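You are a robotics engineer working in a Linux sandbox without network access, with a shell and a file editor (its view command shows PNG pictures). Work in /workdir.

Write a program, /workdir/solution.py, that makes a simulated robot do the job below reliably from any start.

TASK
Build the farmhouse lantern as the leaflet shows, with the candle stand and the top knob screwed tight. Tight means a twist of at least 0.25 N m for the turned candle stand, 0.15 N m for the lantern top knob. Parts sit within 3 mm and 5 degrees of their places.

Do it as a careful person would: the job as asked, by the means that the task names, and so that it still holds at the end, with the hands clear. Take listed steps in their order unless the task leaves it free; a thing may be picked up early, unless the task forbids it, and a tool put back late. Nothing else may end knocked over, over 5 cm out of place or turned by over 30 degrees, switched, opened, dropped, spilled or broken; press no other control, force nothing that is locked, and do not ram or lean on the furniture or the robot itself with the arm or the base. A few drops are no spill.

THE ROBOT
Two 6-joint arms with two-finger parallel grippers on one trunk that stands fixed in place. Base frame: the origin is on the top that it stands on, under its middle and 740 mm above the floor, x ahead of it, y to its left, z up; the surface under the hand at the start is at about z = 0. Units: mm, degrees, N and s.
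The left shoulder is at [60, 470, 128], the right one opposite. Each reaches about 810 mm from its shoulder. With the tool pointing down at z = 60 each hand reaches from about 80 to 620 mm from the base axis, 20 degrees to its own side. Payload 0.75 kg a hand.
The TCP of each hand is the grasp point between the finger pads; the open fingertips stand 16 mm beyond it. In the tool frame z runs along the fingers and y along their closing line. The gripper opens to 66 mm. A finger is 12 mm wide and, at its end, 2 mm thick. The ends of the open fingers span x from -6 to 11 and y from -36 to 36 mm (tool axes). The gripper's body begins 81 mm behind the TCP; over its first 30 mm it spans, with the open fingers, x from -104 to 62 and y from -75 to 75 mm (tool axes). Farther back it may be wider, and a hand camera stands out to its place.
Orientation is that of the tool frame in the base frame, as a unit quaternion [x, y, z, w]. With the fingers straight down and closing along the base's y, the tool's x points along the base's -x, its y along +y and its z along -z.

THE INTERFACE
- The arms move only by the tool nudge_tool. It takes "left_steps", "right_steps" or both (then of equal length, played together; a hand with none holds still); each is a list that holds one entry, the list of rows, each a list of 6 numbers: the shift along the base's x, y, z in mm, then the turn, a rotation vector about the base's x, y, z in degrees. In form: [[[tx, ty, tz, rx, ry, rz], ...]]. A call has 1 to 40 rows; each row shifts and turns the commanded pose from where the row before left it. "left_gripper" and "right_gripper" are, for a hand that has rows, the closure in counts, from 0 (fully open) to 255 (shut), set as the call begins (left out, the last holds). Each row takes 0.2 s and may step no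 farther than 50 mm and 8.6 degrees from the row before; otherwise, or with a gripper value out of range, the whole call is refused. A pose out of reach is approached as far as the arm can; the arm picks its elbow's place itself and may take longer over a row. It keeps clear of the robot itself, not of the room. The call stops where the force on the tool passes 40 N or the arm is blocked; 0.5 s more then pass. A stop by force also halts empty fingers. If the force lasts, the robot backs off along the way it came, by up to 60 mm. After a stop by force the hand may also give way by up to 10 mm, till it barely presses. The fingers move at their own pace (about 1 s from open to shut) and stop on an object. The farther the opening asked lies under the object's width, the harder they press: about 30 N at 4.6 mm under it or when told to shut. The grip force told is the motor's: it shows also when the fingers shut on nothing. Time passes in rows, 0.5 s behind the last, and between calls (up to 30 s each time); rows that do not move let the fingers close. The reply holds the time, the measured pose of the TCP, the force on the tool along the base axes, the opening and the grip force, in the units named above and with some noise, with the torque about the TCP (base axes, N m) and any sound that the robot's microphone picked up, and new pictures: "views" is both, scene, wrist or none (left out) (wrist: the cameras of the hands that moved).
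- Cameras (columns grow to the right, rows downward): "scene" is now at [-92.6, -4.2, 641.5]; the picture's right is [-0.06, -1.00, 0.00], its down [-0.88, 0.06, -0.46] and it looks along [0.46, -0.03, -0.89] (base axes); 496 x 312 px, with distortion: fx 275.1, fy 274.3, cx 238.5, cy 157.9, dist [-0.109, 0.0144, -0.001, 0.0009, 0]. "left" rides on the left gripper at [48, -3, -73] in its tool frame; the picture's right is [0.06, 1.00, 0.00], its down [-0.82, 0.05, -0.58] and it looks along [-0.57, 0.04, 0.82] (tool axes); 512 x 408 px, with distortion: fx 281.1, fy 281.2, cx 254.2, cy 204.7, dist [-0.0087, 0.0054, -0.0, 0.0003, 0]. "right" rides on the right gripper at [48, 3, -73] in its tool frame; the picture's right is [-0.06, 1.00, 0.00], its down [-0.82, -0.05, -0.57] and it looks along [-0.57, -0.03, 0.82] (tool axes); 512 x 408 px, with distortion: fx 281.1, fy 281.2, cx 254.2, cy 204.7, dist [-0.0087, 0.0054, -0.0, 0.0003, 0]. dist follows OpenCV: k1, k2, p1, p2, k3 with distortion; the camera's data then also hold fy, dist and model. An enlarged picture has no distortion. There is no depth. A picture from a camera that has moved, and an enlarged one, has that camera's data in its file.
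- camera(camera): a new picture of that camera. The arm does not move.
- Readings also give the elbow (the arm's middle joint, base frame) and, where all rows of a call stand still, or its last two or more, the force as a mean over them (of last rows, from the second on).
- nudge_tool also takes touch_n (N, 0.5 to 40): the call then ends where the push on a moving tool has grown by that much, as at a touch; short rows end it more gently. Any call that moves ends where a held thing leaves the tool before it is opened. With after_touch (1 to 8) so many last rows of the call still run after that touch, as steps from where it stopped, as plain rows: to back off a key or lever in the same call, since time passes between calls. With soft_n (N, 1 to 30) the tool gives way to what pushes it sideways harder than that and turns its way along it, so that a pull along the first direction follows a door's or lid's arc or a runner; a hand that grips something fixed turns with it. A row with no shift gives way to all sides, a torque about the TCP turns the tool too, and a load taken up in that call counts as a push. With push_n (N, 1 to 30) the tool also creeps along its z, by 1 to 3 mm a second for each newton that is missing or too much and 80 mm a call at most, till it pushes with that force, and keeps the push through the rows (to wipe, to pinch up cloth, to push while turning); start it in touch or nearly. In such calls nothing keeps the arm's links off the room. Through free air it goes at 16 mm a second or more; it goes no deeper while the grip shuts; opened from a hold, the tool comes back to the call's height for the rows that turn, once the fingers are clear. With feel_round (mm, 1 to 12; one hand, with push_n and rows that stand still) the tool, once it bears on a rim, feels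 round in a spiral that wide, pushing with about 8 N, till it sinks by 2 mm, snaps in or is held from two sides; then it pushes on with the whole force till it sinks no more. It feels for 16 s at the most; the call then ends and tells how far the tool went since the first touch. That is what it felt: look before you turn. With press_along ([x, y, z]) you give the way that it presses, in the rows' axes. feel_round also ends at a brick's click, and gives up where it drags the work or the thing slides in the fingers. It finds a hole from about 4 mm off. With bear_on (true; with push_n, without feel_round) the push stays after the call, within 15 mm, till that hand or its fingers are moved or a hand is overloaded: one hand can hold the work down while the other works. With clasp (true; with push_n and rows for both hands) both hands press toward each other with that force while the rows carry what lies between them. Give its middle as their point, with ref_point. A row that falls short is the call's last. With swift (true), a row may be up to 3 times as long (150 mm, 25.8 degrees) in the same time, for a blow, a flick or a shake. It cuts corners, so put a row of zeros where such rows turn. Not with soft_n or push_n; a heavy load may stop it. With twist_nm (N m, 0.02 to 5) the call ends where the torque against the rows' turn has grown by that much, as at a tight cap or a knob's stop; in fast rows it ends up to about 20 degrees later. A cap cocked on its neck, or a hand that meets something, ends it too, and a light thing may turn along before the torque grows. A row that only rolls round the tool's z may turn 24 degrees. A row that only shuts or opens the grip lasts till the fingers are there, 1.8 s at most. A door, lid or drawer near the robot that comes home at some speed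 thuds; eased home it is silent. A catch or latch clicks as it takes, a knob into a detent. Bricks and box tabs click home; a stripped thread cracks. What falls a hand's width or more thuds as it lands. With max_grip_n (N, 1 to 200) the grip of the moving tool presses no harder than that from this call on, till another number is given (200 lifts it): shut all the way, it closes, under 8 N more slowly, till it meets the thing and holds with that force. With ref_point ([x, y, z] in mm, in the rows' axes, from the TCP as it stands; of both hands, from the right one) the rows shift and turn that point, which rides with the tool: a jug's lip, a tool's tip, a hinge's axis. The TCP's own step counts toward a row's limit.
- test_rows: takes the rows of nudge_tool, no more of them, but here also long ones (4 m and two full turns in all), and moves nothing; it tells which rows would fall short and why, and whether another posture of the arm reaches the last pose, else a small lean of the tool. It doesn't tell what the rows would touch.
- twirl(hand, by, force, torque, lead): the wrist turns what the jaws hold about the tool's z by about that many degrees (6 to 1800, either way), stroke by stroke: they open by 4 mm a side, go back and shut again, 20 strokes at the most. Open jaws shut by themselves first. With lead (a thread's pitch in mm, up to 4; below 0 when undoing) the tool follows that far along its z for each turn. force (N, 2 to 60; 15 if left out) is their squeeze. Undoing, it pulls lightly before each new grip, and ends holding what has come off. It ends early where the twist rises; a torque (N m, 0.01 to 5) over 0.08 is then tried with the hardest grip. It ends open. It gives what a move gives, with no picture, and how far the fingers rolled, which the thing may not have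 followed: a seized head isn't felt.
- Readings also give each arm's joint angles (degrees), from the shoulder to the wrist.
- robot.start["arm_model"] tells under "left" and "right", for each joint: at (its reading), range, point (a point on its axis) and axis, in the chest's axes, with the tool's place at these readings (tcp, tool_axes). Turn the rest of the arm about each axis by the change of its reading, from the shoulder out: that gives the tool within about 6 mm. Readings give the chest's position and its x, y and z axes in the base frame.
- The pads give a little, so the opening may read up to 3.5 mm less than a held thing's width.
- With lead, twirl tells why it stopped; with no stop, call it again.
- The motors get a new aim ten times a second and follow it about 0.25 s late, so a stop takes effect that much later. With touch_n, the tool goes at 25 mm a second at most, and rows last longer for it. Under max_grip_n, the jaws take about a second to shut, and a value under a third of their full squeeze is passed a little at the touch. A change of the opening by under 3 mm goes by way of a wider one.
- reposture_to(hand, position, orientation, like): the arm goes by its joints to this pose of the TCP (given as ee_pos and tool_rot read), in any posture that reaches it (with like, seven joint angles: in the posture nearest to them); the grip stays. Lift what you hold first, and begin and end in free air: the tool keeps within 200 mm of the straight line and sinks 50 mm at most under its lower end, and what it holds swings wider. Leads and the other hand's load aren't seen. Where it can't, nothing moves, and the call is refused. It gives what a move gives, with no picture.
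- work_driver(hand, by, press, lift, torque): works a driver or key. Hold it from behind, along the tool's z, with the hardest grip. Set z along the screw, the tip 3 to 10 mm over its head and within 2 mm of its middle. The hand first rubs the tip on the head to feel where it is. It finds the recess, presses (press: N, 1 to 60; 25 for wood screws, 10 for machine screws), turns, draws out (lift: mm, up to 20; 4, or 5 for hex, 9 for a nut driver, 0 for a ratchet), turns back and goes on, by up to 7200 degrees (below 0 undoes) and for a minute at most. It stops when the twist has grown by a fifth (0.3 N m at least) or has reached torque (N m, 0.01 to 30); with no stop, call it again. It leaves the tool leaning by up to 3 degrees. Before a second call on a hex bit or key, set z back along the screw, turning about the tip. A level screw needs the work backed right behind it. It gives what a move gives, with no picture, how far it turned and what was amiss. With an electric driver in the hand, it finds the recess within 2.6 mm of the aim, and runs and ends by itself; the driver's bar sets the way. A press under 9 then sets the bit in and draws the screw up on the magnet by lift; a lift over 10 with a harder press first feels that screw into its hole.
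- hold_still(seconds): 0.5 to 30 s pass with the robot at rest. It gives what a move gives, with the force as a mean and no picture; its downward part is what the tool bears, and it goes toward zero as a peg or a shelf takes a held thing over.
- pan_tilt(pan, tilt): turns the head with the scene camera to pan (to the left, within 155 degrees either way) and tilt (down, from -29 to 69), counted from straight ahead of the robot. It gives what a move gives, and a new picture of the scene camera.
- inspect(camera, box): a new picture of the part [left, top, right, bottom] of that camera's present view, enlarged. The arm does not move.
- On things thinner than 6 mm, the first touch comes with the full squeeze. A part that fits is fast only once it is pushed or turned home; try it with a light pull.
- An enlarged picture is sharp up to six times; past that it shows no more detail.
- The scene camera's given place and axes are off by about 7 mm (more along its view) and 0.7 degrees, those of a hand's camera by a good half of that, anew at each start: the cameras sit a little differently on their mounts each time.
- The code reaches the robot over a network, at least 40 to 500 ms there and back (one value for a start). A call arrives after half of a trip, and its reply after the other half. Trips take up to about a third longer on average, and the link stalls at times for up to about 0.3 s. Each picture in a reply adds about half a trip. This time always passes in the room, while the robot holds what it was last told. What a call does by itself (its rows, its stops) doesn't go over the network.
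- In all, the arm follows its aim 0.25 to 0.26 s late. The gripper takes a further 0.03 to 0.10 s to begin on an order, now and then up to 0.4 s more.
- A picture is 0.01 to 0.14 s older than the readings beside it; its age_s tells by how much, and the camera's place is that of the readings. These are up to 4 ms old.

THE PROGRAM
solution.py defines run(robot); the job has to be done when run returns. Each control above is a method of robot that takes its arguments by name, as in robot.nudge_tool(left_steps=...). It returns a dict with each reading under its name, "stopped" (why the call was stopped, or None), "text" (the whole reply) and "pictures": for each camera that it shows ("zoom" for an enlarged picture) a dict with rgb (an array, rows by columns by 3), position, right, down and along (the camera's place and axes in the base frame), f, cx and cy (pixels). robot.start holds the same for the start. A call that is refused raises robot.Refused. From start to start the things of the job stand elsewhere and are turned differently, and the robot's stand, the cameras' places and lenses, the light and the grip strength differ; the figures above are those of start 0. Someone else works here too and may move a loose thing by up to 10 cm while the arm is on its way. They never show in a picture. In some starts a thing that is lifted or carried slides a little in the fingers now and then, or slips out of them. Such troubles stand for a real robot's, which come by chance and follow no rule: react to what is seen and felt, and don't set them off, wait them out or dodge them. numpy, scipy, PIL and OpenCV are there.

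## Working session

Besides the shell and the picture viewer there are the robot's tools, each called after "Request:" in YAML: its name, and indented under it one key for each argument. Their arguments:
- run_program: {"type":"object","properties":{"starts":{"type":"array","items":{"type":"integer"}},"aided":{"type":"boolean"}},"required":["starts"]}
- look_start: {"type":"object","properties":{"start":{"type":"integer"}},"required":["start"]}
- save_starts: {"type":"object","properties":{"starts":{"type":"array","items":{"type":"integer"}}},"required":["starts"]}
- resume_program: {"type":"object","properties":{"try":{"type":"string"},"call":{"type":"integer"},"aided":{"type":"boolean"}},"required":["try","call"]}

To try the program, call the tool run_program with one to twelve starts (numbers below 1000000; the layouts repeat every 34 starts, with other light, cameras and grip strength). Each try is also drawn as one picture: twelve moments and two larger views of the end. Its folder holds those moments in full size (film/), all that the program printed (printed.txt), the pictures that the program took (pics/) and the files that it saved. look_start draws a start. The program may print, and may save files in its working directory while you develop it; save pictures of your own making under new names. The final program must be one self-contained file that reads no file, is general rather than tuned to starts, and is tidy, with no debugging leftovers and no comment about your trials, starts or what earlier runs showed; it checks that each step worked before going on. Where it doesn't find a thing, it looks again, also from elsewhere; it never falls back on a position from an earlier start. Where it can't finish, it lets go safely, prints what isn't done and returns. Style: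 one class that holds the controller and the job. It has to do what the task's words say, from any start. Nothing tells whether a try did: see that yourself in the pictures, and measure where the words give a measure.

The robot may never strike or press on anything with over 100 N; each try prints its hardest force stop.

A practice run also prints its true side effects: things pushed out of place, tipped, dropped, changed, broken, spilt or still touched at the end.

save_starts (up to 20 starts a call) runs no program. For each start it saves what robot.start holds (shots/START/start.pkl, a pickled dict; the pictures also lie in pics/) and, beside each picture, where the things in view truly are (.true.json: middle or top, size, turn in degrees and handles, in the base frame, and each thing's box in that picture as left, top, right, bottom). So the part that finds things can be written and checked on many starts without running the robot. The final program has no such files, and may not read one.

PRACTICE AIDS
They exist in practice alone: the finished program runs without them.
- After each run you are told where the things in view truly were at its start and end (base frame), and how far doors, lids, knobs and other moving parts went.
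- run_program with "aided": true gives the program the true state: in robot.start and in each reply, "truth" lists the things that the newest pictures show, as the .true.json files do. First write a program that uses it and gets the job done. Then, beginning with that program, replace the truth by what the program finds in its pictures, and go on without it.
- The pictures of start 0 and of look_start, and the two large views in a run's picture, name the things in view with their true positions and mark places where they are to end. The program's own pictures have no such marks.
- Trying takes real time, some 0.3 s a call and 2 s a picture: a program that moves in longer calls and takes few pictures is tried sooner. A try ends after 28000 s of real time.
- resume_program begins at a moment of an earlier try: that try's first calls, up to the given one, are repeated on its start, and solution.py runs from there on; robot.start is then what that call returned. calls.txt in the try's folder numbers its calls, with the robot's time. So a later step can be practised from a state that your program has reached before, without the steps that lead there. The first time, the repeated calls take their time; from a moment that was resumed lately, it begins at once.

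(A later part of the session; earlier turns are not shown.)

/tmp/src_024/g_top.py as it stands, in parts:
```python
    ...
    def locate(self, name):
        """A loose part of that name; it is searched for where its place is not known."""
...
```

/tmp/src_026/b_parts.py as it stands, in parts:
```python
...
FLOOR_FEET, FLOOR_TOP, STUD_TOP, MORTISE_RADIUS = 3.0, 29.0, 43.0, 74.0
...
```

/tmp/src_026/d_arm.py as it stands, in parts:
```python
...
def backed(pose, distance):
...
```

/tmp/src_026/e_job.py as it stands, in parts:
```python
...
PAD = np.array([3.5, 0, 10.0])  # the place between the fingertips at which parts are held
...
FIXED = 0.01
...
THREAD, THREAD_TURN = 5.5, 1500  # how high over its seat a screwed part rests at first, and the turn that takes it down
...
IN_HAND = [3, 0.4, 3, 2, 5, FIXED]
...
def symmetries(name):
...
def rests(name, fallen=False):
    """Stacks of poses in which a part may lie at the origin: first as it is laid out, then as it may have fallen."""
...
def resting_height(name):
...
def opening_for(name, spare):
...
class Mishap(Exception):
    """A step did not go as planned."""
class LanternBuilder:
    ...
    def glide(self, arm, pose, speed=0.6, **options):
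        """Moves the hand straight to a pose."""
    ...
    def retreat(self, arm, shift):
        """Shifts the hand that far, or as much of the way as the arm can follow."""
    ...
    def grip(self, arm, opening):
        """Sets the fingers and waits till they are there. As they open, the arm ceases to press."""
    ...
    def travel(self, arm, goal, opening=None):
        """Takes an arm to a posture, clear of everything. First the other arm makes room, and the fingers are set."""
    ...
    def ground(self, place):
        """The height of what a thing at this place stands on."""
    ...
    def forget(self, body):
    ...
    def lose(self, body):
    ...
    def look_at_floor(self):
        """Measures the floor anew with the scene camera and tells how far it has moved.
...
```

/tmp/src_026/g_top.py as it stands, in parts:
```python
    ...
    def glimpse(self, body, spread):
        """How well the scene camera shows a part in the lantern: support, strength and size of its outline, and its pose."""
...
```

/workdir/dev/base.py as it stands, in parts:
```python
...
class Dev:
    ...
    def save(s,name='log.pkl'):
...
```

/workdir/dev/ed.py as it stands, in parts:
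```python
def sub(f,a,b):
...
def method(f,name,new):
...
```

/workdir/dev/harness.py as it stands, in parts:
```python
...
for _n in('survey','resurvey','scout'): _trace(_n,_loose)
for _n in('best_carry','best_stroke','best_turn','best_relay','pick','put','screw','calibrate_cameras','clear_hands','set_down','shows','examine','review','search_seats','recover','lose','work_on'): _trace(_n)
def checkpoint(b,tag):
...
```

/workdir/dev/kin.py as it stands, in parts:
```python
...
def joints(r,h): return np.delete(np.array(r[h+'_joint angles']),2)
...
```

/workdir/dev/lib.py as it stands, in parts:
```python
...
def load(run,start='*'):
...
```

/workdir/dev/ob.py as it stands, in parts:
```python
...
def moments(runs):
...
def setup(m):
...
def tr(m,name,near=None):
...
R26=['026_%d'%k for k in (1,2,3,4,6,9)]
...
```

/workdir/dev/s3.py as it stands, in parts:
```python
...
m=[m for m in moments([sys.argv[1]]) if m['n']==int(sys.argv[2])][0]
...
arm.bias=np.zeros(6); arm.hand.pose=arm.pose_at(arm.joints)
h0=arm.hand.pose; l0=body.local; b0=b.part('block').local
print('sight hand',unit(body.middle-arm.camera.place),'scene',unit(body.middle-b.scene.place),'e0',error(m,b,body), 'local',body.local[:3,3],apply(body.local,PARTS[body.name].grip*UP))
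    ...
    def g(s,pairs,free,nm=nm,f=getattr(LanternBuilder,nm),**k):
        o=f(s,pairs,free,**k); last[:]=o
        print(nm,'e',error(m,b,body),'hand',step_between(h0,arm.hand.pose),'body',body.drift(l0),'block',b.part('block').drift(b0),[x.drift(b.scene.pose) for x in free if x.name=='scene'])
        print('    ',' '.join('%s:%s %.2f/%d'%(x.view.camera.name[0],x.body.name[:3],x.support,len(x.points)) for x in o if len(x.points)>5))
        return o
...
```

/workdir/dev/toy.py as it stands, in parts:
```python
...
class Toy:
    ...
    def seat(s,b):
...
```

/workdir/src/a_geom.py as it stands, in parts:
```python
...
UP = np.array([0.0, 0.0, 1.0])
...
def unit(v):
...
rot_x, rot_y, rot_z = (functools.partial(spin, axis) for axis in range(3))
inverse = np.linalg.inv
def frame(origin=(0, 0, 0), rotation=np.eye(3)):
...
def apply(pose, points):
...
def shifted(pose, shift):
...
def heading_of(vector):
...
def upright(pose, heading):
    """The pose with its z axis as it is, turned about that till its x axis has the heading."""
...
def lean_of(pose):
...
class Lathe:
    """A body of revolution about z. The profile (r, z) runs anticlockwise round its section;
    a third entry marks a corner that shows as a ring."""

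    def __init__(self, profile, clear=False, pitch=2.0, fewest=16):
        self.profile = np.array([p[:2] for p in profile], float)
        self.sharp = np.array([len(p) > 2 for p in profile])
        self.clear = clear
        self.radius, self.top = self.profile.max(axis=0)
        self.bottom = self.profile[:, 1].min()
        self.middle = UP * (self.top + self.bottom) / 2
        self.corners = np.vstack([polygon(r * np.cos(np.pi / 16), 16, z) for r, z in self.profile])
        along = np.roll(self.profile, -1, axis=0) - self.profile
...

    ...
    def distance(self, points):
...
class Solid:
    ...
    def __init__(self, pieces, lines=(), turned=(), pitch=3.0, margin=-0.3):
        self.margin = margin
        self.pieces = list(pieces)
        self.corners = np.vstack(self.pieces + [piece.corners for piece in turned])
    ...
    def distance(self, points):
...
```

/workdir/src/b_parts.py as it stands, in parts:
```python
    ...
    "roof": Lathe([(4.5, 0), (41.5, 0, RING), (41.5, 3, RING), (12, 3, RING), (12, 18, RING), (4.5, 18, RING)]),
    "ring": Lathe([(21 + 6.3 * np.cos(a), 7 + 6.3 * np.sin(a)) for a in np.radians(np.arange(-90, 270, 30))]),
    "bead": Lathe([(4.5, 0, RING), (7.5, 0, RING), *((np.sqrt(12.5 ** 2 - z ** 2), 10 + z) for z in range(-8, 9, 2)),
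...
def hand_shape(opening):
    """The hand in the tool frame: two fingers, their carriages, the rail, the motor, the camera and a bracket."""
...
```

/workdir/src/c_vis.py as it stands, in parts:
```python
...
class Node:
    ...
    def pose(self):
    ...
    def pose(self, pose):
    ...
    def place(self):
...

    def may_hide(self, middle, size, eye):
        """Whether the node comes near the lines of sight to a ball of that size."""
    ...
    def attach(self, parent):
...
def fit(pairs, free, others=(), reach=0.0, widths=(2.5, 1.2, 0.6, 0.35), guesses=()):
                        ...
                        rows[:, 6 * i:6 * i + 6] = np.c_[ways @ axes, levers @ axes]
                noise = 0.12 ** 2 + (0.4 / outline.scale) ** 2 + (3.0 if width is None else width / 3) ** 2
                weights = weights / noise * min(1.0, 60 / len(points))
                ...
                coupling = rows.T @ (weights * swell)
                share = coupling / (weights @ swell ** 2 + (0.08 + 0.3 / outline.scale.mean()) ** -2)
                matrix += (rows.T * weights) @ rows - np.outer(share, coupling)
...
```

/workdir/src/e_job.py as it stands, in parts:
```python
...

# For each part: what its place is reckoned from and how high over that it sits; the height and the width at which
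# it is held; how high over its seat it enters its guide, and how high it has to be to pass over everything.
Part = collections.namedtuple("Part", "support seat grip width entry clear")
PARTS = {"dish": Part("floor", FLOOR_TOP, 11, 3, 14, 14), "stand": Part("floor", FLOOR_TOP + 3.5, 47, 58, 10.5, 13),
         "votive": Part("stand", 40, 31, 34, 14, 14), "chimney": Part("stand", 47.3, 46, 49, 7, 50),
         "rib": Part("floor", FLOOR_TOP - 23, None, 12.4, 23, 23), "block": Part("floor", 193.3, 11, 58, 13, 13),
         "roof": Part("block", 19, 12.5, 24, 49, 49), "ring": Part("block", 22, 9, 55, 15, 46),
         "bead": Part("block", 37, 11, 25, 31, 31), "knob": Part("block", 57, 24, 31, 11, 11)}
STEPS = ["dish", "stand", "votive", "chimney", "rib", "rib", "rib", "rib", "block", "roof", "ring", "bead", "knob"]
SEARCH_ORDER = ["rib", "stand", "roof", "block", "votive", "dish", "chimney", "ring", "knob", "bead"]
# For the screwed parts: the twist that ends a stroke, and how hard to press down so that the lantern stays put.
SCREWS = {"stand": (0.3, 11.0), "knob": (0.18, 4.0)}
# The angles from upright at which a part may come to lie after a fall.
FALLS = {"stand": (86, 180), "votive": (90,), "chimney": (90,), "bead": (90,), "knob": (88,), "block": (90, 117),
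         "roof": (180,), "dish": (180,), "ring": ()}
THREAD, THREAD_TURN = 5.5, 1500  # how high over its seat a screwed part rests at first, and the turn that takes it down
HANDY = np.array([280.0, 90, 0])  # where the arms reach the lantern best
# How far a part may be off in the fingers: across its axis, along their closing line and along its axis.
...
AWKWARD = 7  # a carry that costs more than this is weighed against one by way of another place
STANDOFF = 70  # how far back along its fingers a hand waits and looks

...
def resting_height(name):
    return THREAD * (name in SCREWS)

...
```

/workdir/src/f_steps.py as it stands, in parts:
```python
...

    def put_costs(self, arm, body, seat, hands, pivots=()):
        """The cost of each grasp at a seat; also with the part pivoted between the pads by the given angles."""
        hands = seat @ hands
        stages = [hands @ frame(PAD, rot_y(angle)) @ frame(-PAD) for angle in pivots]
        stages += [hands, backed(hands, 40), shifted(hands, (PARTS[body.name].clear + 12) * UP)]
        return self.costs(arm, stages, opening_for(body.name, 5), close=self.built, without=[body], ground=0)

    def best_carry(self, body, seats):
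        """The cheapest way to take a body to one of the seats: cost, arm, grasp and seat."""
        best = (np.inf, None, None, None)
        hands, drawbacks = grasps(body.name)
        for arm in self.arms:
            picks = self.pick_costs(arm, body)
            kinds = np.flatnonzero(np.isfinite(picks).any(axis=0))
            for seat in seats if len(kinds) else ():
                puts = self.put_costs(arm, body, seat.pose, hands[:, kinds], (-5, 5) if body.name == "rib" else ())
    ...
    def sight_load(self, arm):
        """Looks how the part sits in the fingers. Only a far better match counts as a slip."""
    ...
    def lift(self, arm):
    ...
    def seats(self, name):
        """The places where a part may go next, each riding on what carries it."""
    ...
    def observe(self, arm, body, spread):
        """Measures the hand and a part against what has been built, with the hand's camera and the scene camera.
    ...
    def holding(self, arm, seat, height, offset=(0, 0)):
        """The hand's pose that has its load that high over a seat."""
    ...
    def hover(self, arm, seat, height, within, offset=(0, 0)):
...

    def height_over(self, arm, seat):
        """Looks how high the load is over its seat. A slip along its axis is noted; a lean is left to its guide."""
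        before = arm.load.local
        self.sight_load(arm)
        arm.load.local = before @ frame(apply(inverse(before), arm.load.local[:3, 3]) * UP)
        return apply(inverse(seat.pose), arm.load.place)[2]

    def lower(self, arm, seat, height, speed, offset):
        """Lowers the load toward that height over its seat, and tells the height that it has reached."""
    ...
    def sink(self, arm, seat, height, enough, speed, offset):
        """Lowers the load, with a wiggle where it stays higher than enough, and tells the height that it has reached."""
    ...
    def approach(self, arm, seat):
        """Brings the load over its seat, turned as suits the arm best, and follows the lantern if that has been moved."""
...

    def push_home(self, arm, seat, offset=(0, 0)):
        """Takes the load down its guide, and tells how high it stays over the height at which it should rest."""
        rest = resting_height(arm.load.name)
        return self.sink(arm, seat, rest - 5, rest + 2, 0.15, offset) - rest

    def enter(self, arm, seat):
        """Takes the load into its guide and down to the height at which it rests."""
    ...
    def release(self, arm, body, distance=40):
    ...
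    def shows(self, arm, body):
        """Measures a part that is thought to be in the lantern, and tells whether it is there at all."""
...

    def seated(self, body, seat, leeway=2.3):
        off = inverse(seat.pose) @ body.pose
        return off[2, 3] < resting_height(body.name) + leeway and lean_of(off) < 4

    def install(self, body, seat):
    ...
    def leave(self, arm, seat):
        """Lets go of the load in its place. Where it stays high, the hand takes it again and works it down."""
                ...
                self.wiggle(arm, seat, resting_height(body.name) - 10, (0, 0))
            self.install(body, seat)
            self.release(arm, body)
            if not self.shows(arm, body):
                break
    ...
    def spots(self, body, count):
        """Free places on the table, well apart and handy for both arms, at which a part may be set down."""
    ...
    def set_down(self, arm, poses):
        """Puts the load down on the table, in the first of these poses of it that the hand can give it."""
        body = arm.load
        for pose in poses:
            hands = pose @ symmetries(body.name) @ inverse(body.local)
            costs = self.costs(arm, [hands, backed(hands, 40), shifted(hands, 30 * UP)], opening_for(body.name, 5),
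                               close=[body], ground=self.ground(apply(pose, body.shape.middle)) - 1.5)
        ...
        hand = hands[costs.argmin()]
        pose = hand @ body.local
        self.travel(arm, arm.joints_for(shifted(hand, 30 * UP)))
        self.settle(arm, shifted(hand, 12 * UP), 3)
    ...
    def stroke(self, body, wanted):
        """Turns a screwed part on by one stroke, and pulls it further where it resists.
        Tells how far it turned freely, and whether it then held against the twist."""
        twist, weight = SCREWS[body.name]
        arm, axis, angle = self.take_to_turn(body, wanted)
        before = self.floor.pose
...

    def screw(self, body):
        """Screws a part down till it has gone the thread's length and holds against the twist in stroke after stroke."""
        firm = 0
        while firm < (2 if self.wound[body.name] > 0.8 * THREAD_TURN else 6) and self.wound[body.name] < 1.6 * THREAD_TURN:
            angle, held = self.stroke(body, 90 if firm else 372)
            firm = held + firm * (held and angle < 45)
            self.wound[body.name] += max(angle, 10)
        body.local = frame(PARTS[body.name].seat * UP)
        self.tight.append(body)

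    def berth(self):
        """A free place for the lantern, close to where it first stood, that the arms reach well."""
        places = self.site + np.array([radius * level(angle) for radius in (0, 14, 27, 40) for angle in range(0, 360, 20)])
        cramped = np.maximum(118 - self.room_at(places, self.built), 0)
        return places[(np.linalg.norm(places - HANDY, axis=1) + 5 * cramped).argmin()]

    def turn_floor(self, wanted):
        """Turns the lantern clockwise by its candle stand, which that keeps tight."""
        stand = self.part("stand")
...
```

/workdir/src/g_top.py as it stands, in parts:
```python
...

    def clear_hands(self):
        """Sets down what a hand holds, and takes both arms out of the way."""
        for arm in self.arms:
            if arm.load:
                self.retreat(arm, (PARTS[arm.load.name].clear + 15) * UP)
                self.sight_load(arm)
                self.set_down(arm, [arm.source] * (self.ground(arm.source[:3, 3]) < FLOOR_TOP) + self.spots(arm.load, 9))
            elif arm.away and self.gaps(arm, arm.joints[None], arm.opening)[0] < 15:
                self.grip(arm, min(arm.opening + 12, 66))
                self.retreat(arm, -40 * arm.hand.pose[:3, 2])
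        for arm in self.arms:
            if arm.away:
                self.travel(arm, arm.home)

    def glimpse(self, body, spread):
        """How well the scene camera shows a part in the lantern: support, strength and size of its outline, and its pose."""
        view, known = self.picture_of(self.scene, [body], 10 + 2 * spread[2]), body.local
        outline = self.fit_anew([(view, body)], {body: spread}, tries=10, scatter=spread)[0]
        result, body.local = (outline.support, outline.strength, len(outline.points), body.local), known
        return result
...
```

```bash
cd /workdir && python3 - <<'EOF'
import sys; sys.path.insert(0,'dev')
from ed import *
# rough shapes
sub('a','''    a third entry marks a corner that shows as a ring."""

    def __init__(self, profile, clear=False, pitch=2.0, fewest=16):''','''    a third entry marks a corner that shows as a ring. A rough one keeps to its profile only that closely."""

    def __init__(self, profile, clear=False, rough=0.0, pitch=2.0, fewest=16):''')
sub('a','''        self.clear = clear
''','''        self.clear, self.rough = clear, rough
''')
sub('a','''        self.margin = margin
''','''        self.margin, self.rough = margin, 0.0
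''')
sub('b','''    "ring": Lathe([(21 + 6.3 * np.cos(a), 7 + 6.3 * np.sin(a)) for a in np.radians(np.arange(-90, 270, 30))]),''',
'''    "ring": Lathe([(20.8 + 6.5 * np.cos(a), 6.9 + 6.6 * np.sin(a)) for a in np.radians(range(-90, 270, 30))], rough=0.7),''')
sub('c','''noise = 0.12 ** 2 + (0.4 / outline.scale) ** 2 + (3.0 if width is None else width / 3) ** 2''',
'''rough = 0.1 + outline.body.shape.rough
                noise = rough ** 2 + (0.4 / outline.scale) ** 2 + (3.0 if width is None else width / 3) ** 2''')
sub('c','(0.08 + 0.3 / outline.scale.mean())','(rough + 0.25 / outline.scale.mean())')
# the table
sub('e','''# For each part: what its place is reckoned from and how high over that it sits; the height and the width at which
# it is held; how high over its seat it enters its guide, and how high it has to be to pass over everything.
Part = collections.namedtuple("Part", "support seat grip width entry clear")
PARTS = {"dish": Part("floor", FLOOR_TOP, 11, 3, 14, 14), "stand": Part("floor", FLOOR_TOP + 3.5, 47, 58, 10.5, 13),
         "votive": Part("stand", 40, 31, 34, 14, 14), "chimney": Part("stand", 47.3, 46, 49, 7, 50),
         "rib": Part("floor", FLOOR_TOP - 23, None, 12.4, 23, 23), "block": Part("floor", 193.3, 11, 58, 13, 13),
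         "roof": Part("block", 19, 12.5, 24, 49, 49), "ring": Part("block", 22, 9, 55, 15, 46),
         "bead": Part("block", 37, 11, 25, 31, 31), "knob": Part("block", 57, 24, 31, 11, 11)}
''','''# For each part: what its place is reckoned from and how high over that it sits; the height and the width at which it is
# held; how high over its seat it enters its guide and passes over everything; how deep it is aimed to feel for its guide.
Part = collections.namedtuple("Part", "support seat grip width entry clear probe")
PARTS = {"dish": Part("floor", FLOOR_TOP, 11, 3, 14, 14, 12), "stand": Part("floor", FLOOR_TOP + 3.5, 47, 58, 10.5, 13, 8),
         "votive": Part("stand", 40, 31, 34, 14, 14, 12), "chimney": Part("stand", 47.3, 46, 49, 7, 50, 10),
         "rib": Part("floor", FLOOR_TOP - 23, None, 12.4, 23, 23, 12), "block": Part("floor", 193.3, 11, 58, 13, 13, 12),
         "roof": Part("block", 19, 12.5, 24, 49, 49, 10), "ring": Part("block", 22, 10, 55, 15, 46, 10),
         "bead": Part("block", 37, 11, 25, 31, 31, 7), "knob": Part("block", 57, 24, 31, 10.7, 11, 6)}
''')
sub('e','''# For the screwed parts: the twist that ends a stroke, and how hard to press down so that the lantern stays put.
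SCREWS = {"stand": (0.3, 11.0), "knob": (0.18, 4.0)}
''','''# For the screwed parts: how high over its seat each rests at first, and the turn that takes it down; the twist that ends
# a stroke, and how hard to press down so that the lantern stays put.
Screw = collections.namedtuple("Screw", "height turn twist weight")
SCREWS = {"stand": Screw(5.5, 1500, 0.3, 11.0), "knob": Screw(7.5, 2150, 0.18, 4.0)}
''')
sub('e','''THREAD, THREAD_TURN = 5.5, 1500  # how high over its seat a screwed part rests at first, and the turn that takes it down
''','')
sub('e','''    return THREAD * (name in SCREWS)''','''    return SCREWS[name].height if name in SCREWS else 0.0''')

method('f','put_costs','''
    def put_costs(self, arm, body, seat, hands, pivots=()):
        """The cost of each grasp at a seat; also with the part pivoted between the pads by the given angles.

        A small part should not be hidden from the scene camera. Once it is held, it may be let go a little high."""
        hands = shifted(seat @ hands, LEEWAY * (body is arm.load) * UP)
        stages = [hands @ frame(PAD, rot_y(angle)) @ frame(-PAD) for angle in pivots]
        stages += [hands, backed(hands, 40), shifted(hands, (PARTS[body.name].clear + 12) * UP)]
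        costs = self.costs(arm, stages, opening_for(body.name, 5), close=self.built, without=[body], ground=0)
        if body.name in ("bead", "knob"):
            sight = seat[:3, 3] + np.outer(range(10, 150, 15), unit(self.scene.place - seat[:3, 3]))
            gaps = hand_shape(PARTS[body.name].width).distance(apply(inverse(hands), sight).reshape(-1, 3))
            costs += np.clip(1 - gaps.reshape(costs.shape + (-1,)).min(axis=-1) / 4, 0, 1.5)
        return costs
''')
sub('e','''STANDOFF = 70''','''LEEWAY = 4  # how far a part may be left to drop where the fingers would touch first
STANDOFF = 70''')

method('f','height_over','''
    def height_over(self, arm, seat):
        """Looks how high the load is over its seat. A slip along its axis is noted; a lean is left to its guide."""
        before = arm.load.local
        self.sight_load(arm)
        arm.load.local = before @ frame(apply(inverse(before), arm.load.local[:3, 3]) * UP)
        return seat.locate(arm.load)[2]
''')
sub('c','''    def may_hide(self''','''    def locate(self, other):
        """Where another node is in this one's frame."""
        return apply(inverse(self.pose), other.place)

    def may_hide(self''')
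method('f','enter','''
    def crown_risen(self):
        """Whether the roof stands high, as it does when a knob that has caught on its thread is pulled."""
        return self.glimpse(self.part("roof"), [0.5, 0.5, 5, 1, 1, FIXED])[3][2, 3] > PARTS["roof"].seat + 3.5

    def enter(self, arm, seat):
        """Takes the load into its guide and down to where it rests. Where it sticks, it is eased and aimed anew.

        The hand's camera sees distance worst, so later tries aim nearer and farther."""
        body, part = arm.load, PARTS[arm.load.name]
        rest, height = resting_height(body.name), part.entry
        deep_enough = rest + 1.7 if body.name in SCREWS else min(part.entry / 2, 12)
        for attempt, farther in enumerate((0, 0, 1.5, -1.5, 3, -3)):
            self.hover(arm, seat, height + 5, 2.0)
            if attempt:
                self.look_at_floor()
            self.observe(arm, body, IN_HAND)
            if not np.isfinite(self.put_costs(arm, body, seat.pose, inverse(body.local)[None])[0]):
                raise Mishap(f"the {body.name} has turned too far in the fingers")
            offset = -farther * unit(seat.locate(arm.camera)[:2])
            self.hover(arm, seat, height + 3, 1.0, offset)
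            inside = height + 1 - 0.6 * part.probe
            height = self.sink(arm, seat, max(height - part.probe, rest - 5), inside, 0.06, offset)
            if height < inside:
                height = self.push_home(arm, seat, offset)
            if height > deep_enough or body.name == "knob":
                self.observe(arm, body, IN_HAND)
                height = min(seat.locate(body)[2], part.entry)
            if height < deep_enough and np.hypot(*seat.locate(body)[:2]) < (2.3 if body.name == "knob" else 6):
                return
            height = part.entry if height < deep_enough else height
            self.glide(arm, self.holding(arm, seat, height + 5, offset), 0.3)
            if body.name == "knob" and self.crown_risen():
                self.lower(arm, seat, rest - 4, 0.06, (0, 0))
                return
        raise Mishap(f"the {body.name} does not go in")
''')
method('f','push_home','''
    def push_home(self, arm, seat, offset=(0, 0)):
        """Takes the load down its guide, and tells the height that it has reached."""
        rest = resting_height(arm.load.name)
        return self.sink(arm, seat, rest - 5, rest + 2, 0.15, offset)
''')
method('f','seated','''
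    def seated(self, body, seat, leeway=2.3):
        return seat.locate(body)[2] < resting_height(body.name) + leeway and lean_of(inverse(seat.pose) @ body.pose) < 4
''')
method('f','install','''
    def install(self, body, seat, height=0.0):
        """Notes a part as resting on its seat, or as that high over it if that is higher."""
        body.attach(seat.parent)
        body.local, body.pivot = shifted(seat.local, max(height, resting_height(body.name)) * UP), 10 * UP
        self.forget(body)
        self.built.append(body)
''')
sub('f','''            self.install(body, seat)
            self.release(arm, body)
''','''            self.install(body, seat, seat.locate(body)[2] / 2)
            self.release(arm, body)
''')
method('f','put','''
    def guided(self, body, seat):
        """Whether the body is in the guide of that seat."""
        *across, height = seat.locate(body)
        return np.hypot(*across) < 4 and -15 < height < PARTS[body.name].entry - 2

    def put(self, arm, seat):
        """Puts the part that the hand has taken hold of in its place. It may be in its guide already."""
        if self.guided(arm.load, seat):
            turns = seat.pose @ symmetries(arm.load.name)
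            seat.pose = turns[(turns[:, :3, 0] @ arm.load.pose[:3, 0]).argmax()]
            self.push_home(arm, seat)
        else:
            self.lift(arm)
            self.approach(arm, seat)
            self.enter(arm, seat)
        self.leave(arm, seat)
''')
sub('f','''        for pose in poses:
            hands = pose @ symmetries(body.name) @ inverse(body.local)
''','''        for rise, pose in itertools.product((0, LEEWAY, 3 * LEEWAY), poses):
            hands = shifted(pose, rise * UP) @ symmetries(body.name) @ inverse(body.local)
''')
sub('f','''        pose = hand @ body.local
''','''        pose = shifted(hand @ body.local, -rise * UP)
''')
sub('f','''        twist, weight = SCREWS[body.name]
''','''        *_, twist, weight = SCREWS[body.name]
''')
method('f','screw','''
    def screw(self, body):
        """Screws a part down till it has gone the thread's length and holds against the twist in stroke after stroke."""
        name, thread, firm = body.name, SCREWS[body.name], 0
        while firm < (2 if self.wound[name] > 0.8 * thread.turn else 6) and self.wound[name] < 1.6 * thread.turn:
            angle, held = self.stroke(body, 90 if firm else 372)
            firm = held + firm * (held and angle < 45)
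            self.wound[name] += max(angle, 10)
            body.local = frame((PARTS[name].seat + thread.height * max(1 - self.wound[name] / thread.turn, 0)) * UP)
        if not self.shows(max(self.arms, key=lambda arm: arm.away), body):
            raise Mishap(f"the {name} is not on its thread")
        height = body.local[2, 3] - PARTS[name].seat
        if height > 2.5:
            self.wound[name] = thread.turn * (1 - height / thread.height)
            raise Mishap(f"the {name} is not screwed down")
        body.local = frame(PARTS[name].seat * UP)
        self.tight.append(body)
''')
method('g','clear_hands','''
    def clear_hands(self):
        """Sets down what a hand holds, unless that is in its guide, and takes both arms out of the way."""
        for arm in self.arms:
            body = arm.load
            if body and any(self.guided(body, seat) for seat in self.seats(body.name)):
                self.lose(body)
                self.release(arm, body)
            elif body:
                self.retreat(arm, (PARTS[body.name].clear + 15) * UP)
                self.sight_load(arm)
                self.set_down(arm, [arm.source] * (self.ground(arm.source[:3, 3]) < FLOOR_TOP) + self.spots(body, 9))
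            elif arm.away and self.gaps(arm, arm.joints[None], arm.opening)[0] < 15:
                self.grip(arm, min(arm.opening + 12, 66))
                self.retreat(arm, -40 * arm.hand.pose[:3, 2])
        for arm in self.arms:
            if arm.away:
                self.travel(arm, arm.home)
''')
EOF
grep -n "THREAD" src/*.py dev/toy.py dev/harness.py; cat dev/tt.sh; cat dev/x5.py; cat build.py
```

```text
dev/toy.py:3:os.environ["OMP_NUM_THREADS"]=os.environ["OPENBLAS_NUM_THREADS"]="1"
dev/toy.py:59:    def rest(s,b): return THREAD*(1-s.wound[b.name]/1480)*(b.name in SCREWS)
#!/bin/bash
# tt.sh "layout seed slip" ... : toy runs, two at a time
cd /workdir
printf '%s\n' "$@" | xargs -P2 -I{} sh -c 'set -- {}; timeout 1500 python3 dev/toy.py $1 $2 $3 > /tmp/toy_$1_$2.txt 2>&1'
for a in "$@"; do set -- $a; echo "== $a"; grep -v 'missing in layout \[\]' /tmp/toy_$1_$2.txt | sed 's/[a-z]*:in //g; s/np.float64//g' | cut -c1-200 | tail -5; grep -E 'work_on.*MISHAP|TOY|Error' runs/$((900+$2))_start$1/trace.txt | sed -E 's/ +/ /g' | cut -c1-130 | head -${H:-14}; done
def main(b):
    b.build(); print('undone',b.undone())
import sys,glob
s=''.join(open(f).read() for f in sorted(glob.glob('/workdir/src/*.py')))
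if sys.argv[1]!='final':
    s+=open('/workdir/dev/harness.py').read()+'\nRESUME=%r\n'%((sys.argv[2],int(sys.argv[3])) if len(sys.argv)>2 else None,)+open('/workdir/dev/'+sys.argv[1]+'.py').read()
open('/workdir/solution.py','w').write(s); compile(s,'s','exec')
```

```bash
cd /workdir && python3 - <<'EOF'
import sys; sys.path.insert(0,'dev')
from ed import *
method('f','screw','''
    def screw(self, body):
        """Screws a part down till it has gone the thread's length and holds against the twist in stroke after stroke."""
        name, thread, seat = body.name, SCREWS[body.name], frame(PARTS[body.name].seat * UP)
        firm = 0
        while firm < (2 if self.wound[name] > 0.8 * thread.turn else 6):
            angle, held = self.stroke(body, 90 if firm else 372)
            firm = held + firm * (held and angle < 45)
            self.wound[name] += max(angle, 10)
            body.local = shifted(seat, thread.height * max(1 - self.wound[name] / thread.turn, 0) * UP)
            if self.wound[name] > 1.6 * thread.turn:
                break
        body.local = seat
        if not self.shows(max(self.arms, key=lambda arm: arm.away), body) or body.local[2, 3] > seat[2, 3] + 2.5:
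            self.wound[name] = 0.5 * thread.turn
            raise Mishap(f"the {name} is not screwed down")
        body.local = seat
        self.tight.append(body)
''')
EOF
sed -i 's/return THREAD\*(1-s.wound\[b.name\]\/1480)\*(b.name in SCREWS)/return SCREWS[b.name].height*(1-s.wound[b.name]\/SCREWS[b.name].turn) if b.name in SCREWS else 0/' dev/toy.py; grep -n '1480' dev/toy.py
cd dev && cat > s9.py <<'EOF'
from s2 import *
def two(m):
    b,arm,body=setup(m)
    if not b.part('roof'): return
    for x in b.built:
        if x.name in('block','roof','ring','bead') and x is not body: x.local=upright(frame(PARTS[x.name].seat*UP),heading_of(x.local[:3,0]))
    b.robot.p=b.robot.p[2:]
    g=b.glimpse(b.part("roof"), [0.5, 0.5, 5, 1, 1, FIXED])
    return '%s %d sup %.2f rise %.1f true %d'%(m['run'],m['n'],g[0],g[3][2,3]-19,tr(m,'roof')['centre'][2]-222)
with mp.Pool(2) as p: print(' | '.join(filter(None,p.map(two,[m for m in moments(R26) if m['name']=='knob' and m['held']]))))
EOF
python3 s9.py; time python3 s2.py all
```

```text
105:                    d=-step_between(before,a.hand.pose)[5]; free=min(d,1480-s.wound[b.name]); s.wound[b.name]+=free
026_1 733 sup 0.94 rise 1.5 true 0 | 026_1 739 sup 0.92 rise 1.8 true 0 | 026_1 750 sup 0.89 rise 9.1 true 8 | 026_2 654 sup 0.88 rise 0.8 true 0 | 026_2 659 sup 0.92 rise 0.6 true 0 | 026_2 673 sup 0.92 rise 0.7 true 0 | 026_2 686 sup 0.90 rise 5.8 true 1 | 026_2 700 sup 0.51 rise 3.3 true 6 | 026_6 1037 sup 0.90 rise 2.2 true 0 | 026_6 1041 sup 0.90 rise 2.2 true 0 | 026_6 1052 sup 0.93 rise 2.1 true 0 | 026_6 1064 sup 0.91 rise 2.0 true 0 | 026_6 1075 sup 0.82 rise 7.5 true 4 | 026_6 1088 sup 0.42 rise 6.9 true 7 | 026_6 1100 sup 0.70 rise 7.4 true 4 | 026_9 705 sup 0.95 rise 1.8 true 0 | 026_9 710 sup 0.94 rise 1.7 true 0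 | 026_9 724 sup 0.96 rise 1.8 true 0 | 026_9 737 sup 0.95 rise 1.6 true 0 | 026_9 751 sup 0.97 rise 2.0 true 0 | 026_9 762 sup 0.97 rise 1.6 true 0 | 026_9 776 sup 0.94 rise 1.3 true 0 | 026_9 833 sup 0.89 rise 1.8 true 0 | 026_9 837 sup 0.91 rise 1.8 true 0 | 026_9 848 sup 0.94 rise 1.8 true 0 | 026_9 861 sup 0.88 rise 1.8 true 0 | 026_9 873 sup 0.90 rise 1.5 true 0 | 026_9 885 sup 0.78 rise 8.2 true 7 | 026_9 899 sup 0.54 rise 5.1 true 8
dish    1 n=12 before xy 0.8/1.2 | xy med 0.4 max 1.0  z mean -1.0 sd 0.5  mean xy [-0.   0.2] t 0.7
dish    0 n= 6 before xy 1.0/1.4 | xy med 0.7 max 0.9  z mean -0.6 sd 0.2  mean xy [0.  0.2] t 0.8
stand   1 n=18 before xy 0.8/1.7 | xy med 0.6 max 1.2  z mean -0.5 sd 0.3  mean xy [0. 0.] t 1.1
stand   0 n= 6 before xy 0.0/0.0 | xy med 0.1 max 0.2  z mean -0.6 sd 0.1  mean xy [ 0.1 -0. ] t 1.2
votive  1 n=12 before xy 0.5/2.8 | xy med 0.4 max 0.9  z mean -1.5 sd 0.6  mean xy [0.  0.2] t 0.9
votive  0 n= 6 before xy 1.2/1.4 | xy med 0.5 max 0.9  z mean -1.3 sd 0.2  mean xy [0.3 0.1] t 0.9
chimney 1 n=20 before xy 0.8/2.8 | xy med 0.5 max 3.1  z mean -0.7 sd 0.6  mean xy [ 0.1 -0.1] t 1.0
chimney 0 n= 6 before xy 1.0/1.4 | xy med 0.2 max 1.0  z mean -0.9 sd 0.4  mean xy [-0.1 -0.3] t 1.3
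rib     1 n=49 before xy 1.2/3.0 | xy med 1.0 max 2.8  z mean -1.8 sd 0.8  mean xy [-0.4 -0.1] t 1.6
rib     0 n=26 before xy 1.5/2.6 | xy med 0.7 max 1.3  z mean -1.9 sd 1.3  mean xy [-0.3 -0.1] t 1.8
block   1 n=21 before xy 1.2/8.3 | xy med 1.3 max 12.8  z mean -1.5 sd 2.1  mean xy [0.4 2.3] t 2.0
block   0 n=12 before xy 88.2/437.7 | xy med 88.2 max 438.7  z mean 96.0 sd 98.2  mean xy [  21.8 -167.8] t 2.2
roof    1 n=12 before xy 0.9/4.9 | xy med 0.6 max 0.8  z mean 0.3 sd 0.4  mean xy [-0.2 -0. ] t 1.2
roof    0 n= 6 before xy 1.0/1.4 | xy med 0.5 max 1.0  z mean -0.3 sd 0.1  mean xy [-0.2  0.1] t 2.3
ring    1 n=51 before xy 1.3/9.7 | xy med 0.8 max 12.0  z mean -0.7 sd 1.1  mean xy [-0.  -0.5] t 1.7
ring    0 n= 7 before xy 1.4/2.3 | xy med 0.9 max 2.1  z mean -0.5 sd 0.5  mean xy [-0.2 -0.5] t 2.2
bead    1 n=19 before xy 3.1/8.9 | xy med 0.8 max 8.4  z mean 0.3 sd 0.6  mean xy [-0.7 -0.4] t 1.0
bead    0 n= 5 before xy 1.0/1.1 | xy med 0.8 max 2.8  z mean -4.3 sd 8.4  mean xy [-1.  0.] t 1.5
knob    1 n=29 before xy 2.6/6.3 | xy med 0.8 max 6.4  z mean 1.7 sd 1.8  mean xy [-0.8  0.2] t 1.3
knob    0 n= 6 before xy 0.7/1.5 | xy med 0.8 max 1.0  z mean 1.1 sd 0.3  mean xy [-0.5 -0.2] t 1.4
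   026_1 313 rib 0 [-1.4  0.4 -1. ] [-0.4  0.1 -3.7] ag 0.80 lean 1/1 h 106 bl 0
   026_1 587 ring 1 [-3.1 -2.9  1.1] [ 0.5 -2.1 -1.8] ag 0.74 lean 2/2 h 292 bl 0
   026_2 288 rib 0 [-1.6  0.2 -1. ] [-0.1  0.2 -2.9] ag 0.82 lean 1/1 h 106 bl 0
   026_2 451 block 0 [ 0.1 -0.1 -0.9] [-1.3 -2.3 -2.5] ag 0.90 lean 1/0 h 227 bl 0
   026_2 659 knob 1 [-4.2 -2.2  5.9] [-0.2 -1.5  3. ] ag 0.86 lean 1/1 h 281 bl 0
   026_2 673 knob 1 [-5.4 -3.3  5.3] [-0.1 -0.4  6.7] ag 0.84 lean 3/3 h 281 bl 0
   026_2 686 knob 1 [-1.5  0.4  6. ] [-2.4  0.6  1.1] ag 0.90 lean 1/1 h 280 bl 1
   026_2 700 knob 1 [-1.8 -0.9  9.1] [-3.5  2.7  6.2] ag 0.85 lean 2/1 h 284 bl 1
   026_3 305 rib 0 [-1.6  0.6 -1. ] [-0.3  0.5 -3.6] ag 0.67 lean 1/1 h 106 bl 0
   026_3 355 rib 0 [-1.9 -0.4 -1. ] [-0.3  0.  -3.3] ag 0.72 lean 1/1 h 106 bl 0
   026_3 425 rib 1 [-0.9  0.3 -1.5] [-0.9  0.9 -3.1] ag 0.88 lean 0/0 h 136 bl 0
   026_3 610 ring 1 [-0.8  0.2 -1.1] [ 0.7  1.5 -3.3] ag 0.74 lean 1/2 h 243 bl 0
   026_4 245 chimney 1 [1.9 1.5 0.1] [ 3.1  0.3 -1.6] ag 0.84 lean 2/1 h 200 bl 0
   026_4 284 rib 1 [1.9 0.5 0.2] [-2.3 -1.4 -0.2] ag 0.83 lean 1/1 h 152 bl 0
   026_4 299 rib 0 [-1.   1.1 -1. ] [ 0.1  0.4 -3.4] ag 0.77 lean 1/1 h 106 bl 0
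   026_4 318 rib 1 [-1.7 -1.2 -0.8] [-1.7 -1.5 -1.2] ag 0.85 lean 0/1 h 135 bl 0
   026_4 359 rib 1 [-0.6 -0.6 -2.7] [-0.3 -0.6 -2.9] ag 0.85 lean 0/0 h 136 bl 0
   026_4 403 rib 1 [ 1.   1.7 -2.3] [-0.4  0.4 -3.1] ag 0.79 lean 2/1 h 151 bl 0
   026_4 448 block 1 [-0.6  0.4 -0.1] [ 1.6  1.9 -3.2] ag 0.95 lean 2/2 h 260 bl 2
   026_4 467 block 1 [ 0.7  0.7 -3.7] [ 2.1  3.1 -1.8] ag 0.96 lean 1/2 h 249 bl 2
   026_4 480 block 1 [ 0.7  4.1 -5. ] [ 0.   4.2 -1.7] ag 0.95 lean 1/3 h 250 bl 3
   026_4 493 block 1 [ 2.   5.2 -3.4] [-0.   3.5 -1.5] ag 0.95 lean 1/3 h 244 bl 3
   026_4 504 block 1 [-0.1  3.9 -1.2] [ 0.2  4.7 -3. ] ag 0.95 lean 0/2 h 242 bl 2
   026_4 518 block 1 [ 0.5  4.5 -3.6] [ 3.9  3.6 -3.2] ag 0.94 lean 1/3 h 250 bl 3
   026_4 572 block 1 [-0.8  0.2  0.2] [ 2.2  0.6 -0.7] ag 0.86 lean 3/3 h 259 bl 3
   026_4 577 block 1 [ 1.1 -0.5 -3.1] [-0.1  7.8 -6.6] ag 0.80 lean 0/0 h 248 bl 0
   026_4 591 block 1 [-2.6  7.9 -4. ] [-4.8 11.9 -6.4] ag 0.76 lean 1/1 h 250 bl 1
   026_4 682 ring 1 [ 2.3  0.6 -0.5] [ 1.1 -2.8 -3.4] ag 0.69 lean 2/2 h 301 bl 0
   026_4 693 ring 1 [ 0.4 -0.5 -0.5] [ 1.5 -1.6 -2.8] ag 0.72 lean 1/2 h 242 bl 0
   026_4 858 ring 1 [ 3.4  3.3 -2. ] [ 3.   0.5 -3.7] ag 0.71 lean 6/3 h 309 bl 0
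   026_4 869 ring 1 [ 0.4  0.3 -0.7] [ 2.8  1.1 -3.5] ag 0.72 lean 1/0 h 243 bl 0
   026_6 283 rib 0 [-1.1  1.2 -1. ] [ 0.4  1.3 -3.2] ag 0.80 lean 1/1 h 106 bl 0
   026_6 587 ring 1 [ 0.1 -1.   0.4] [ 1.  -2.7 -1.6] ag 0.68 lean 1/1 h 242 bl 0
   026_6 751 ring 1 [-8.5 -1.  -0.1] [-9.4 -1.4 -0.7] ag 0.82 lean 1/2 h 275 bl 0
   026_6 758 ring 1 [-9.7 -0.3  0.4] [-11.   -4.7   0.7] ag 0.85 lean 2/3 h 244 bl 0
   026_6 1002 bead 1 [-5.7  0.9 -0.4] [-8.3  1.1  1.6] ag 0.92 lean 3/2 h 286 bl 0
   026_6 1075 knob 1 [0.2 0.9 7.7] [-2.2  6.   5.1] ag 0.66 lean 7/1 h 282 bl 1
   026_6 1136 block 0 [ 114.5 -133.8  192.9] [ 111.6 -133.1  196.5] ag 0.36 lean 0/0 h 34 bl 0
   026_6 1142 block 0 [ 114.5 -133.8  192.9] [ 116.2 -132.8  191.6] ag 0.36 lean 4/0 h 34 bl 0
   026_9 331 rib 0 [-1.1  0.2 -1. ] [-0.2 -0.1 -3.3] ag 0.84 lean 1/1 h 106 bl 0
   026_9 394 rib 1 [-1.8 -0.4 -0.5] [-0.5 -1.3 -3. ] ag 0.74 lean 3/1 h 148 bl 0
   026_9 458 rib 1 [-0.8  0.2 -1.3] [ 2.2  0.7 -4.6] ag 0.84 lean 1/0 h 134 bl 0
   026_9 469 rib 0 [ 0.6 -1.4 -1. ] [ 0.3 -0.3 -2.9] ag 0.70 lean 1/1 h 106 bl 0
   026_9 498 block 0 [-0.1 -0.2 -0.9] [-1.   1.5 -3.8] ag 0.89 lean 0/0 h 227 bl 0
   026_9 678 bead 0 [ -1.1  -0.1 -18.9] [ -2.8   0.4 -21.1] ag 0.63 lean 3/1 h 259 bl 0
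   026_9 776 knob 1 [-6.  -0.9  5.3] [-3.3  0.1  5.2] ag 0.88 lean 1/2 h 281 bl 0
   026_9 930 block 0 [   7.4 -437.6  195.1] [   8.1 -438.6  194.7] ag 0.33 lean 3/108 h 34 bl 108
   026_9 936 block 0 [   7.4 -437.6  195.1] [   5.7 -436.5  196.4] ag 0.36 lean 5/108 h 34 bl 108
   026_9 975 block 0 [  12.8 -437.4  192.8] [  11.9 -437.1  192.2] ag 0.35 lean 2/108 h 34 bl 108
   026_9 980 block 0 [  12.8 -437.4  192.8] [  10.9 -437.2  193.3] ag 0.38 lean 2/108 h 34 bl 108
real	4m11.022s
user	7m56.885s
sys	0m3.099s
```

```bash
cd /workdir/dev && sed -i "s/b0=b.part('block').local/B=b.part('block') or b.floor; b0=B.local/; s/b.part('block').drift(b0)/B.drift(b0)/" s3.py && python3 s3.py 026_4 448; cp ../pics/m.png /tmp/a.png; python3 s3.py 026_4 577; cat > two.py <<'EOF'
from PIL import Image
a=Image.open('/tmp/a.png'); b=Image.open('/workdir/pics/m.png'); c=Image.new('RGB',(a.width,a.height*2)); c.paste(a,(0,0)); c.paste(b,(0,a.height)); c.resize((c.width*9//10,c.height*9//10)).save('/workdir/pics/m.png')
EOF
python3 two.py
```

```text
sight hand [ 0.84  0.47 -0.26] scene [ 0.66  0.18 -0.73] e0 [-0.63  0.42 -0.09] local [11.91  0.08 17.22] [ 3.48  0.03 10.16]
fit e [-2.07 -0.04 -0.41] hand [-1.31 -0.41 -0.38  0.21 -0.52 -0.01] body [0. 0. 0. 0. 0. 0.] block [0. 0. 0. 0. 0. 0.] [array([ 0.04,  0.11,  0.06,  0.01, -0.01,  0.01])]
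     r:rib 0.72/65 r:rib 0.68/19 r:rib 0.63/46 r:rib 0.59/49 s:rib 0.75/12
fit_anew e [-1.82  0.09 -0.71] hand [-1.31 -0.41 -0.38  0.21 -0.52 -0.01] body [ 0.15  0.01 -0.3  -0.01  0.32 -0.  ] block [0. 0. 0. 0. 0. 0.] []
     r:blo 0.98/226
fit e [ 1.64  1.94 -3.2 ] hand [ 1.57  1.13 -2.93  0.53 -1.11  0.07] body [ 0.14  0.   -0.3  -0.01  0.32 -0.  ] block [-0.72 -0.38  0.   -0.    0.   -0.22] [array([ 0.04,  0.11,  0.06,  0.01, -0.01,  0.01])]
     r:rib 0.94/34 r:rib 0.78/63 r:rib 0.94/17 r:rib 1.00/10 r:rib 0.91/44 r:rib 0.82/11 r:rib 0.92/48 r:blo 0.96/226 r:blo 0.95/226
sight hand [-0.47  0.85 -0.25] scene [ 0.64  0.18 -0.75] e0 [ 0.39 -0.09 -0.46] local [12.43  0.01 16.86] [3.99 0.02 9.81]
fit e [-1.69 10.1  -7.38] hand [-2.1  10.22 -6.93  0.19 -0.05 -0.45] body [0. 0. 0. 0. 0. 0.] block [0. 0. 0. 0. 0. 0.] [array([ 0.21,  2.68, -1.84, -0.09, -0.03, -0.14])]
     r:rib 0.82/56 r:rib 0.72/43 r:rib 1.00/8 r:rib 0.57/51 s:flo 0.68/38 s:sta 0.64/14 s:vot 0.42/36 s:rib 0.81/32 s:rib 0.46/54 s:rib 0.70/53 s:rib 0.67/114
fit_anew e [-0.31  7.7  -6.65] hand [-0.46  7.42 -6.01  0.19 -0.05 -0.45] body [ 0.43  0.02 -0.2  -0.06  0.12 -0.  ] block [0. 0. 0. 0. 0. 0.] []
     r:blo 0.98/226 s:blo 0.42/236
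fit e [-0.43  7.75 -6.3 ] hand [-0.99  7.25 -5.66  0.19 -0.08 -0.46] body [ 0.36  0.03 -0.19 -0.04  0.11  0.  ] block [-0.39 -0.28  0.    0.   -0.    0.21] [array([ 0.73,  2.99, -2.26, -0.14,  0.  , -0.13])]
     s:flo 0.68/38 s:sta 0.54/13 s:vot 0.43/35 s:chi 0.89/89 r:rib 0.82/33 r:rib 0.76/59 s:rib 0.76/33 r:rib 0.78/32 r:rib 0.70/47 s:rib 0.53/60 r:rib 0.30/10 s:rib 0.96/53 r:rib 0.72/25 r:rib 0.58/52 s:rib 0.88/115 r:blo 0.99/226 r:blo 0.97/226 s:blo 0.44/237
```

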